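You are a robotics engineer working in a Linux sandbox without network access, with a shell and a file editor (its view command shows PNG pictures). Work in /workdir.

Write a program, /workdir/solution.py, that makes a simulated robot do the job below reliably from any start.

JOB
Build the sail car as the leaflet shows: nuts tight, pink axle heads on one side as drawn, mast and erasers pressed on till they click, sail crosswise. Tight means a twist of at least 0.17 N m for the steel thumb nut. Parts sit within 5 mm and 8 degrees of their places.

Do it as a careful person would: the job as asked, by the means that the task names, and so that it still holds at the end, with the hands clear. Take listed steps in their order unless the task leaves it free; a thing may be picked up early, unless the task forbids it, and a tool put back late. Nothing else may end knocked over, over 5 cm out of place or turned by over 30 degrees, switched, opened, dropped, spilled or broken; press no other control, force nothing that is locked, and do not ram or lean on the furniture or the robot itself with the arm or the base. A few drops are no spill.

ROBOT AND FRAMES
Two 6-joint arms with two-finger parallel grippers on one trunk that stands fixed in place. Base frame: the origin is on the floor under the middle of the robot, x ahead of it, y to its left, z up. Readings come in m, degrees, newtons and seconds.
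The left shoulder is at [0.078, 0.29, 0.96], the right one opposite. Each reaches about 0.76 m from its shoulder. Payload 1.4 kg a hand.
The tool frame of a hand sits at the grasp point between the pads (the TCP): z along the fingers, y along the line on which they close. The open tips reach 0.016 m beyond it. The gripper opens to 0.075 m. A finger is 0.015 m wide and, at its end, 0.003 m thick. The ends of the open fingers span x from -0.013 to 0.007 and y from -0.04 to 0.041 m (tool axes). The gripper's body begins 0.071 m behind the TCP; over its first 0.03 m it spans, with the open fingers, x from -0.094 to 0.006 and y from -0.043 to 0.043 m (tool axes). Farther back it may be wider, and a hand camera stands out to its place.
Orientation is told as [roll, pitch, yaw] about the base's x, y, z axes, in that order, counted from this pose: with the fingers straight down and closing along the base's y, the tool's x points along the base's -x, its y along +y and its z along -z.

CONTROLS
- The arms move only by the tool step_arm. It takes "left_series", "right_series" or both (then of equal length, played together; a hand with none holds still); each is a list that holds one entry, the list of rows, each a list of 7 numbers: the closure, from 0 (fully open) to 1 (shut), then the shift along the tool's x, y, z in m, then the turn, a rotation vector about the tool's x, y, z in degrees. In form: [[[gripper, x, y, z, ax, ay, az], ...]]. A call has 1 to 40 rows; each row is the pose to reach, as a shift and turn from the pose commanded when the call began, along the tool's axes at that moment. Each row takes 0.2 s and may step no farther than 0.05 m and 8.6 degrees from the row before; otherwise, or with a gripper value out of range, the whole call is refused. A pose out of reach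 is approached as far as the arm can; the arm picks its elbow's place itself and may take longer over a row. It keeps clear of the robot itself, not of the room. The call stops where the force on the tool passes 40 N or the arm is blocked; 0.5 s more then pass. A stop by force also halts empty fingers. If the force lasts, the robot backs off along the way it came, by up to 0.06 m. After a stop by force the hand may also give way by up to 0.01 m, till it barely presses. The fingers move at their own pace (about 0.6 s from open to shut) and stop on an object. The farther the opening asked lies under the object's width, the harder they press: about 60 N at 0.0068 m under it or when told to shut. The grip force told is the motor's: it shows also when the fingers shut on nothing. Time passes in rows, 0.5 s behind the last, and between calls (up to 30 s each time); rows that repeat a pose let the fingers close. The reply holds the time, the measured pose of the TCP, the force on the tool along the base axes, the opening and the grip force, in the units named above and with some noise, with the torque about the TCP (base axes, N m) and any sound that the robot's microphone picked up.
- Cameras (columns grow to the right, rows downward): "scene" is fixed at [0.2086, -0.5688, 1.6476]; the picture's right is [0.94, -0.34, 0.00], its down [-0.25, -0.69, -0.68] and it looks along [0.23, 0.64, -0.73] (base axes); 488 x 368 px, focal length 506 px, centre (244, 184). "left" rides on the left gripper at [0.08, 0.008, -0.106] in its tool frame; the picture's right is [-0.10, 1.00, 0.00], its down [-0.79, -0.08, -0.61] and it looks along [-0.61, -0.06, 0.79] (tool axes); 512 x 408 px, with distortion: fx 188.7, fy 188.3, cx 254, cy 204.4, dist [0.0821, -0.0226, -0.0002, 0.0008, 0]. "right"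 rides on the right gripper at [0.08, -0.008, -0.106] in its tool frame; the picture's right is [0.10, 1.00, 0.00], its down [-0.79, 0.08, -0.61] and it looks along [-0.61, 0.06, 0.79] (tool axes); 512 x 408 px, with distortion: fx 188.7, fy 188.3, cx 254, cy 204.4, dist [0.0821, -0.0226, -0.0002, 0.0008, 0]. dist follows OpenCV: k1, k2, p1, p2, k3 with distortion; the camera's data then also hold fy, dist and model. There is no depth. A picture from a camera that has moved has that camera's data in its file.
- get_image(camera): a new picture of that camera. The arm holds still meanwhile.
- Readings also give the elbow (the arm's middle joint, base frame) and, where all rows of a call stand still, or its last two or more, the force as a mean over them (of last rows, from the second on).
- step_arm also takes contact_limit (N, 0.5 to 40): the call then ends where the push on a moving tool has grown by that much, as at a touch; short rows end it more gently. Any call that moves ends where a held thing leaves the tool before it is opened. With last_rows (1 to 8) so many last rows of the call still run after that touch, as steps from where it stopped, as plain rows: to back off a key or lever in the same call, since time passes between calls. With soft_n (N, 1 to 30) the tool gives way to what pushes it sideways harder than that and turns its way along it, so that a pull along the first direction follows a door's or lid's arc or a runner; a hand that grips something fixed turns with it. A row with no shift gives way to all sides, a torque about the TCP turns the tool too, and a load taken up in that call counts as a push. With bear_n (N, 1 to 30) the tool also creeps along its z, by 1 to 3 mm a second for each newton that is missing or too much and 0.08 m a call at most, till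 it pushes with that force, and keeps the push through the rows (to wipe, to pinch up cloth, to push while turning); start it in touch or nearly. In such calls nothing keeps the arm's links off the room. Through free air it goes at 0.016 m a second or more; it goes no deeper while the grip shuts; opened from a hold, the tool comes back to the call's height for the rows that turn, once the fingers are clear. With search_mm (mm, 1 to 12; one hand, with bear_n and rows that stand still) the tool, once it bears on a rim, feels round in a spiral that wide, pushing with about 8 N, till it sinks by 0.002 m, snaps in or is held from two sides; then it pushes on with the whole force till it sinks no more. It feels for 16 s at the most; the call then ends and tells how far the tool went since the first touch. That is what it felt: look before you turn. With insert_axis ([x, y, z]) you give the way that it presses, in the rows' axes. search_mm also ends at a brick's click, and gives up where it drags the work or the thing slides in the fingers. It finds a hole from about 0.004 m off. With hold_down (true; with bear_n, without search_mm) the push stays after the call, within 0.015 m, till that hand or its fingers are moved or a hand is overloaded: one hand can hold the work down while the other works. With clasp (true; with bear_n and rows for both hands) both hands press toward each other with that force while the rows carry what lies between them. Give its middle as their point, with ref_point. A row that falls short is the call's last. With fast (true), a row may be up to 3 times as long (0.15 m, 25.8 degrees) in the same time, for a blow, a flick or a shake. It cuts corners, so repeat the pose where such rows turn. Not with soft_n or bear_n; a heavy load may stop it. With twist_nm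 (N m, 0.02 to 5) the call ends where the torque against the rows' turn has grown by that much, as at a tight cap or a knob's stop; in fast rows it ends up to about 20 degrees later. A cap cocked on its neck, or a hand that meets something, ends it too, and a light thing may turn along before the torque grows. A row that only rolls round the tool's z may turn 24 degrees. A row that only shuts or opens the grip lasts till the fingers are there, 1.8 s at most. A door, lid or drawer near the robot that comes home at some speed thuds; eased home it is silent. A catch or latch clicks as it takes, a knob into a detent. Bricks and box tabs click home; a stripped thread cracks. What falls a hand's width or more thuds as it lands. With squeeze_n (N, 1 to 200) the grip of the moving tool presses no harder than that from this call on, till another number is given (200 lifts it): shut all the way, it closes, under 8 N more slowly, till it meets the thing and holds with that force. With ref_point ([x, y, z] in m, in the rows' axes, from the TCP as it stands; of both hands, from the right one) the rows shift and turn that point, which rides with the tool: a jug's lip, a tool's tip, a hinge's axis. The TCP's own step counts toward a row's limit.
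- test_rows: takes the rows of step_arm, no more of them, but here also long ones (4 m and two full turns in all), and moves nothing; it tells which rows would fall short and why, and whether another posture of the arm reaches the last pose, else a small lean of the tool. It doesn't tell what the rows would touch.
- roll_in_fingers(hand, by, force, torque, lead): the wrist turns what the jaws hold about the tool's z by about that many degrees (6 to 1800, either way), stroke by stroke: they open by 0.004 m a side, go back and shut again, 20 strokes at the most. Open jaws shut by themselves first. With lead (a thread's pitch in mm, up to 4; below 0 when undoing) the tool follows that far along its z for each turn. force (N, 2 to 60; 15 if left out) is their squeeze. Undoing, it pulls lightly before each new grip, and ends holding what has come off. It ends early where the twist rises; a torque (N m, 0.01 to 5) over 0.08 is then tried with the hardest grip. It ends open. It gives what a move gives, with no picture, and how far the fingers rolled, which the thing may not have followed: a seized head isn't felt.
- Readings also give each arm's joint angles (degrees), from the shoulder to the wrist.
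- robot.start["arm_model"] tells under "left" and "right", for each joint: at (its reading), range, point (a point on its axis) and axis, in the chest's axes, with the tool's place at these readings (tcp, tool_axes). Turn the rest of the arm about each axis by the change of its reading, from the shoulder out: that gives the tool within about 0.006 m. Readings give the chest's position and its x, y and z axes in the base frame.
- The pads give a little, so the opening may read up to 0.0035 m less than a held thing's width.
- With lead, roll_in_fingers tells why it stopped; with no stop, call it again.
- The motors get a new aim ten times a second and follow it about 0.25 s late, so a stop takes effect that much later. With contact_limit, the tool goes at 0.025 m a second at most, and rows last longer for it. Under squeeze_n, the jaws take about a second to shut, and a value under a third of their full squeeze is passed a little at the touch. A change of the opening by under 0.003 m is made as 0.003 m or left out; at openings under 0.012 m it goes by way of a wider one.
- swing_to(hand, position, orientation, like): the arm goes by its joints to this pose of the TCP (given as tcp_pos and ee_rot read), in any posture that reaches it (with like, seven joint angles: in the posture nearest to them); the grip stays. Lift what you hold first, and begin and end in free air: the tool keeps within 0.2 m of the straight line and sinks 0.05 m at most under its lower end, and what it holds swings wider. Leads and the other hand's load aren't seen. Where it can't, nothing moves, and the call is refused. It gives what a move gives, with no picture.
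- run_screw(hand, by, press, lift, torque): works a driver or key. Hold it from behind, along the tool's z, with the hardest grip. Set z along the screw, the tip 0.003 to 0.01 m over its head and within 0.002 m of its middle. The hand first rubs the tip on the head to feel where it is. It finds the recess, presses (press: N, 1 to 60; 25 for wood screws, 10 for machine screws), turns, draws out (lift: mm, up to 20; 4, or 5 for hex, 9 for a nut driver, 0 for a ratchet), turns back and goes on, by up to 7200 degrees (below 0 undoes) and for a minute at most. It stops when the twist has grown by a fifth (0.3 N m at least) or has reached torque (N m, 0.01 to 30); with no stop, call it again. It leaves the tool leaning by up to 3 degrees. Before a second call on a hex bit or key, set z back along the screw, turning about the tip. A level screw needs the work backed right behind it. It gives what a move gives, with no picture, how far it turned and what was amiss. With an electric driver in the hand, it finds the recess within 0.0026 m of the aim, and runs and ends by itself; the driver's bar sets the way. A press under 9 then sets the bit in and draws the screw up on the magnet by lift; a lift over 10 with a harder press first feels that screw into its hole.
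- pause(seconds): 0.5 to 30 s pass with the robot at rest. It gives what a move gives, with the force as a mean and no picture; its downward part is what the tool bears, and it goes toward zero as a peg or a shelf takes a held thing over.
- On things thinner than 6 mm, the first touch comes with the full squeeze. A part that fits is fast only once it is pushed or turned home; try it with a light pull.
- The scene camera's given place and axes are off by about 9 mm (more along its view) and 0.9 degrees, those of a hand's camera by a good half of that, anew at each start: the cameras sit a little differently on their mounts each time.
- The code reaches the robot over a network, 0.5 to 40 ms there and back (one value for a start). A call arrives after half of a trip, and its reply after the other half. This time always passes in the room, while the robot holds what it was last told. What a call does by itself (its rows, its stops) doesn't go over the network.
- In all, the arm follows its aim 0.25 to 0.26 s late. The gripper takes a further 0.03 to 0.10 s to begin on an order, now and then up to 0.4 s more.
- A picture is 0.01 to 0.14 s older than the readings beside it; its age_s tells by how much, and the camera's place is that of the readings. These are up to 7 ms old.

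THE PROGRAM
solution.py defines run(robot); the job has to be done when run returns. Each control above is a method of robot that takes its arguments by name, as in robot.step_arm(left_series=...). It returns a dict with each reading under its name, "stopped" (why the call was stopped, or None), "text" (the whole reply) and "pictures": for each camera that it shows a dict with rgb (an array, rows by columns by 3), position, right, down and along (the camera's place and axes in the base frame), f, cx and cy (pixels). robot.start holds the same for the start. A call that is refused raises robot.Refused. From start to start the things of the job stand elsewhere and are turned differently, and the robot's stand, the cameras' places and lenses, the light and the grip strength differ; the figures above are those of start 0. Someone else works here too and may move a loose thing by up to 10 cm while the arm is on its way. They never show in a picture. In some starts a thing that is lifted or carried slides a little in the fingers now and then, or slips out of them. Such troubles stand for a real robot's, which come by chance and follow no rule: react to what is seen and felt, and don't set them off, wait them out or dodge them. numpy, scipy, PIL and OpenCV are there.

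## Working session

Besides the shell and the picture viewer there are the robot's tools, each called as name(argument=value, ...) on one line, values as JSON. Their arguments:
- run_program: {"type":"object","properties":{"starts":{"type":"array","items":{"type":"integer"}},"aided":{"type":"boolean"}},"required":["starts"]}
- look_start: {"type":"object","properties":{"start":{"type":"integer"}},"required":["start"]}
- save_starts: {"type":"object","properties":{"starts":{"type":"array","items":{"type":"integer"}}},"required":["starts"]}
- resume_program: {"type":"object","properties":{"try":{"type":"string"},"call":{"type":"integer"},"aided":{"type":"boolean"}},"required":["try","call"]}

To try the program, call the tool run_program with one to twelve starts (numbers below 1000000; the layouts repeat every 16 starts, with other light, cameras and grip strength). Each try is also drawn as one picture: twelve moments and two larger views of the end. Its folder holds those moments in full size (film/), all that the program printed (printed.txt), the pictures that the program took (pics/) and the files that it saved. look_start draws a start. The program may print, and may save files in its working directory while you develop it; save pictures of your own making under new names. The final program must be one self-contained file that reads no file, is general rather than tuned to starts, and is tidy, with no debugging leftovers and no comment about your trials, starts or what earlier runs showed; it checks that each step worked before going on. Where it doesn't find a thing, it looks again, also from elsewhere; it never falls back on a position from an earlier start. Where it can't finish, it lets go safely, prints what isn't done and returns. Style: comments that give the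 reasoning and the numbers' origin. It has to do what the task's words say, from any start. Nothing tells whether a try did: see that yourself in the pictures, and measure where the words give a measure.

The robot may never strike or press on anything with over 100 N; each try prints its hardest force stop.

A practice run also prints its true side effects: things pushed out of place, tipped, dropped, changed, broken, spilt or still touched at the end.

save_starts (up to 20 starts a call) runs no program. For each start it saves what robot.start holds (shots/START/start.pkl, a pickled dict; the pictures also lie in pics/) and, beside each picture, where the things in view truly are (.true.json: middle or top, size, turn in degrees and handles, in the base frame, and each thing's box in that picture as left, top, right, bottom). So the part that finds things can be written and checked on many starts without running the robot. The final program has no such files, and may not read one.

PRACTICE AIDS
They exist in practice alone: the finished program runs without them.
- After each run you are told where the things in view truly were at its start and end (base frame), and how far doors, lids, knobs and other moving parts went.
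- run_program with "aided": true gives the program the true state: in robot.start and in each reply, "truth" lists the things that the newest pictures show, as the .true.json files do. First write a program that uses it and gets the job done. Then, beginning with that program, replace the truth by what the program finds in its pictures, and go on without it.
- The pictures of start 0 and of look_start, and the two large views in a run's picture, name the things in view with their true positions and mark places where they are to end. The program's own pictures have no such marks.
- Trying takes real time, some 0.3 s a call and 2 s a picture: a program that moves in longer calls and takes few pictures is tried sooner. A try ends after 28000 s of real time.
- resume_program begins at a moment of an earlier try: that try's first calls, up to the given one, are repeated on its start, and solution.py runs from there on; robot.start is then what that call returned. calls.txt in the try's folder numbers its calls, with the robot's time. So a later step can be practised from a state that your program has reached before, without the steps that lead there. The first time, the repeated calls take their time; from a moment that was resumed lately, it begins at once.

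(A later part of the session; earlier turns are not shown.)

View /tmp/ends034b.png

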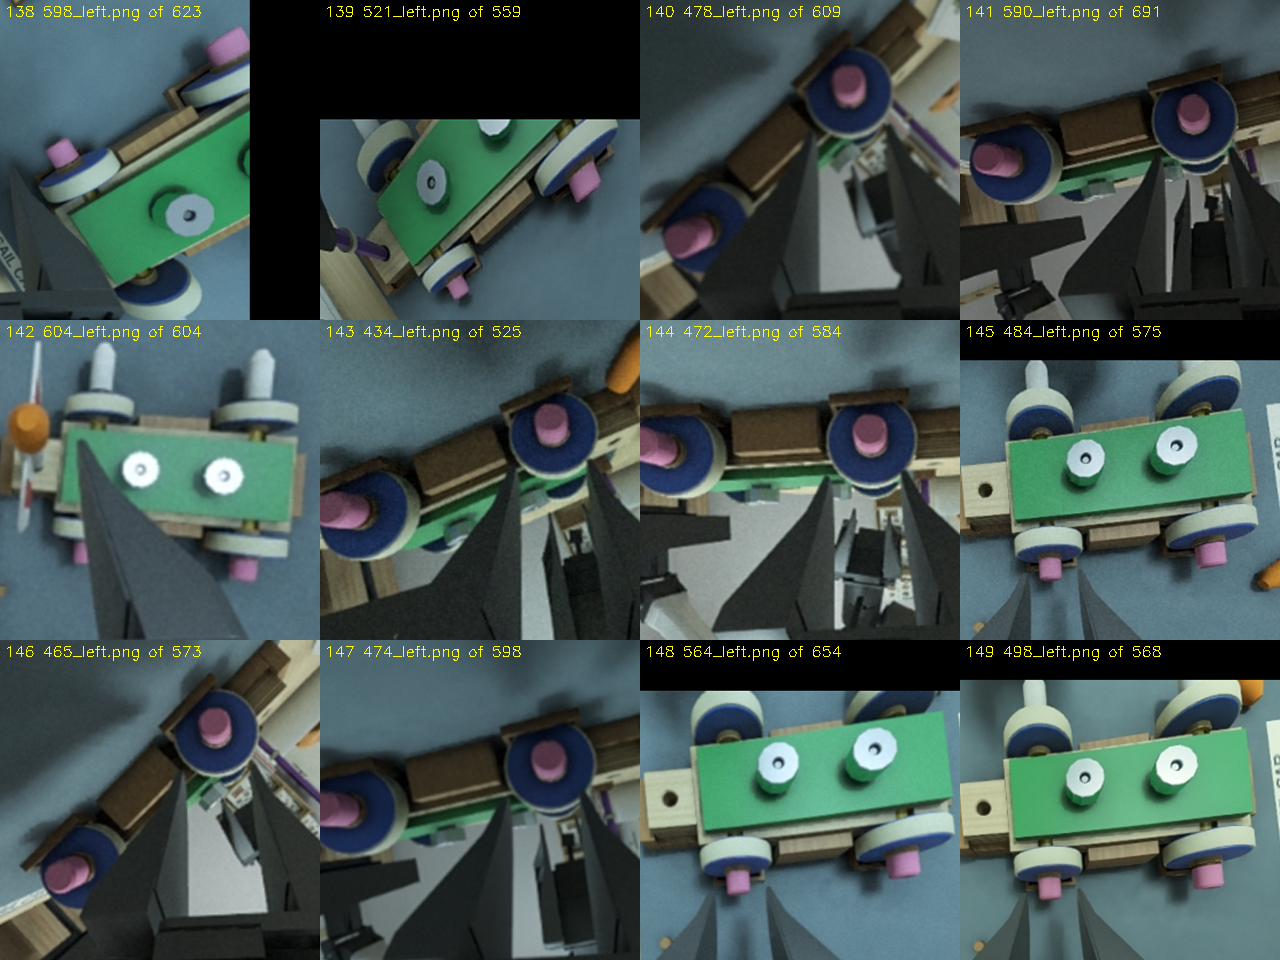

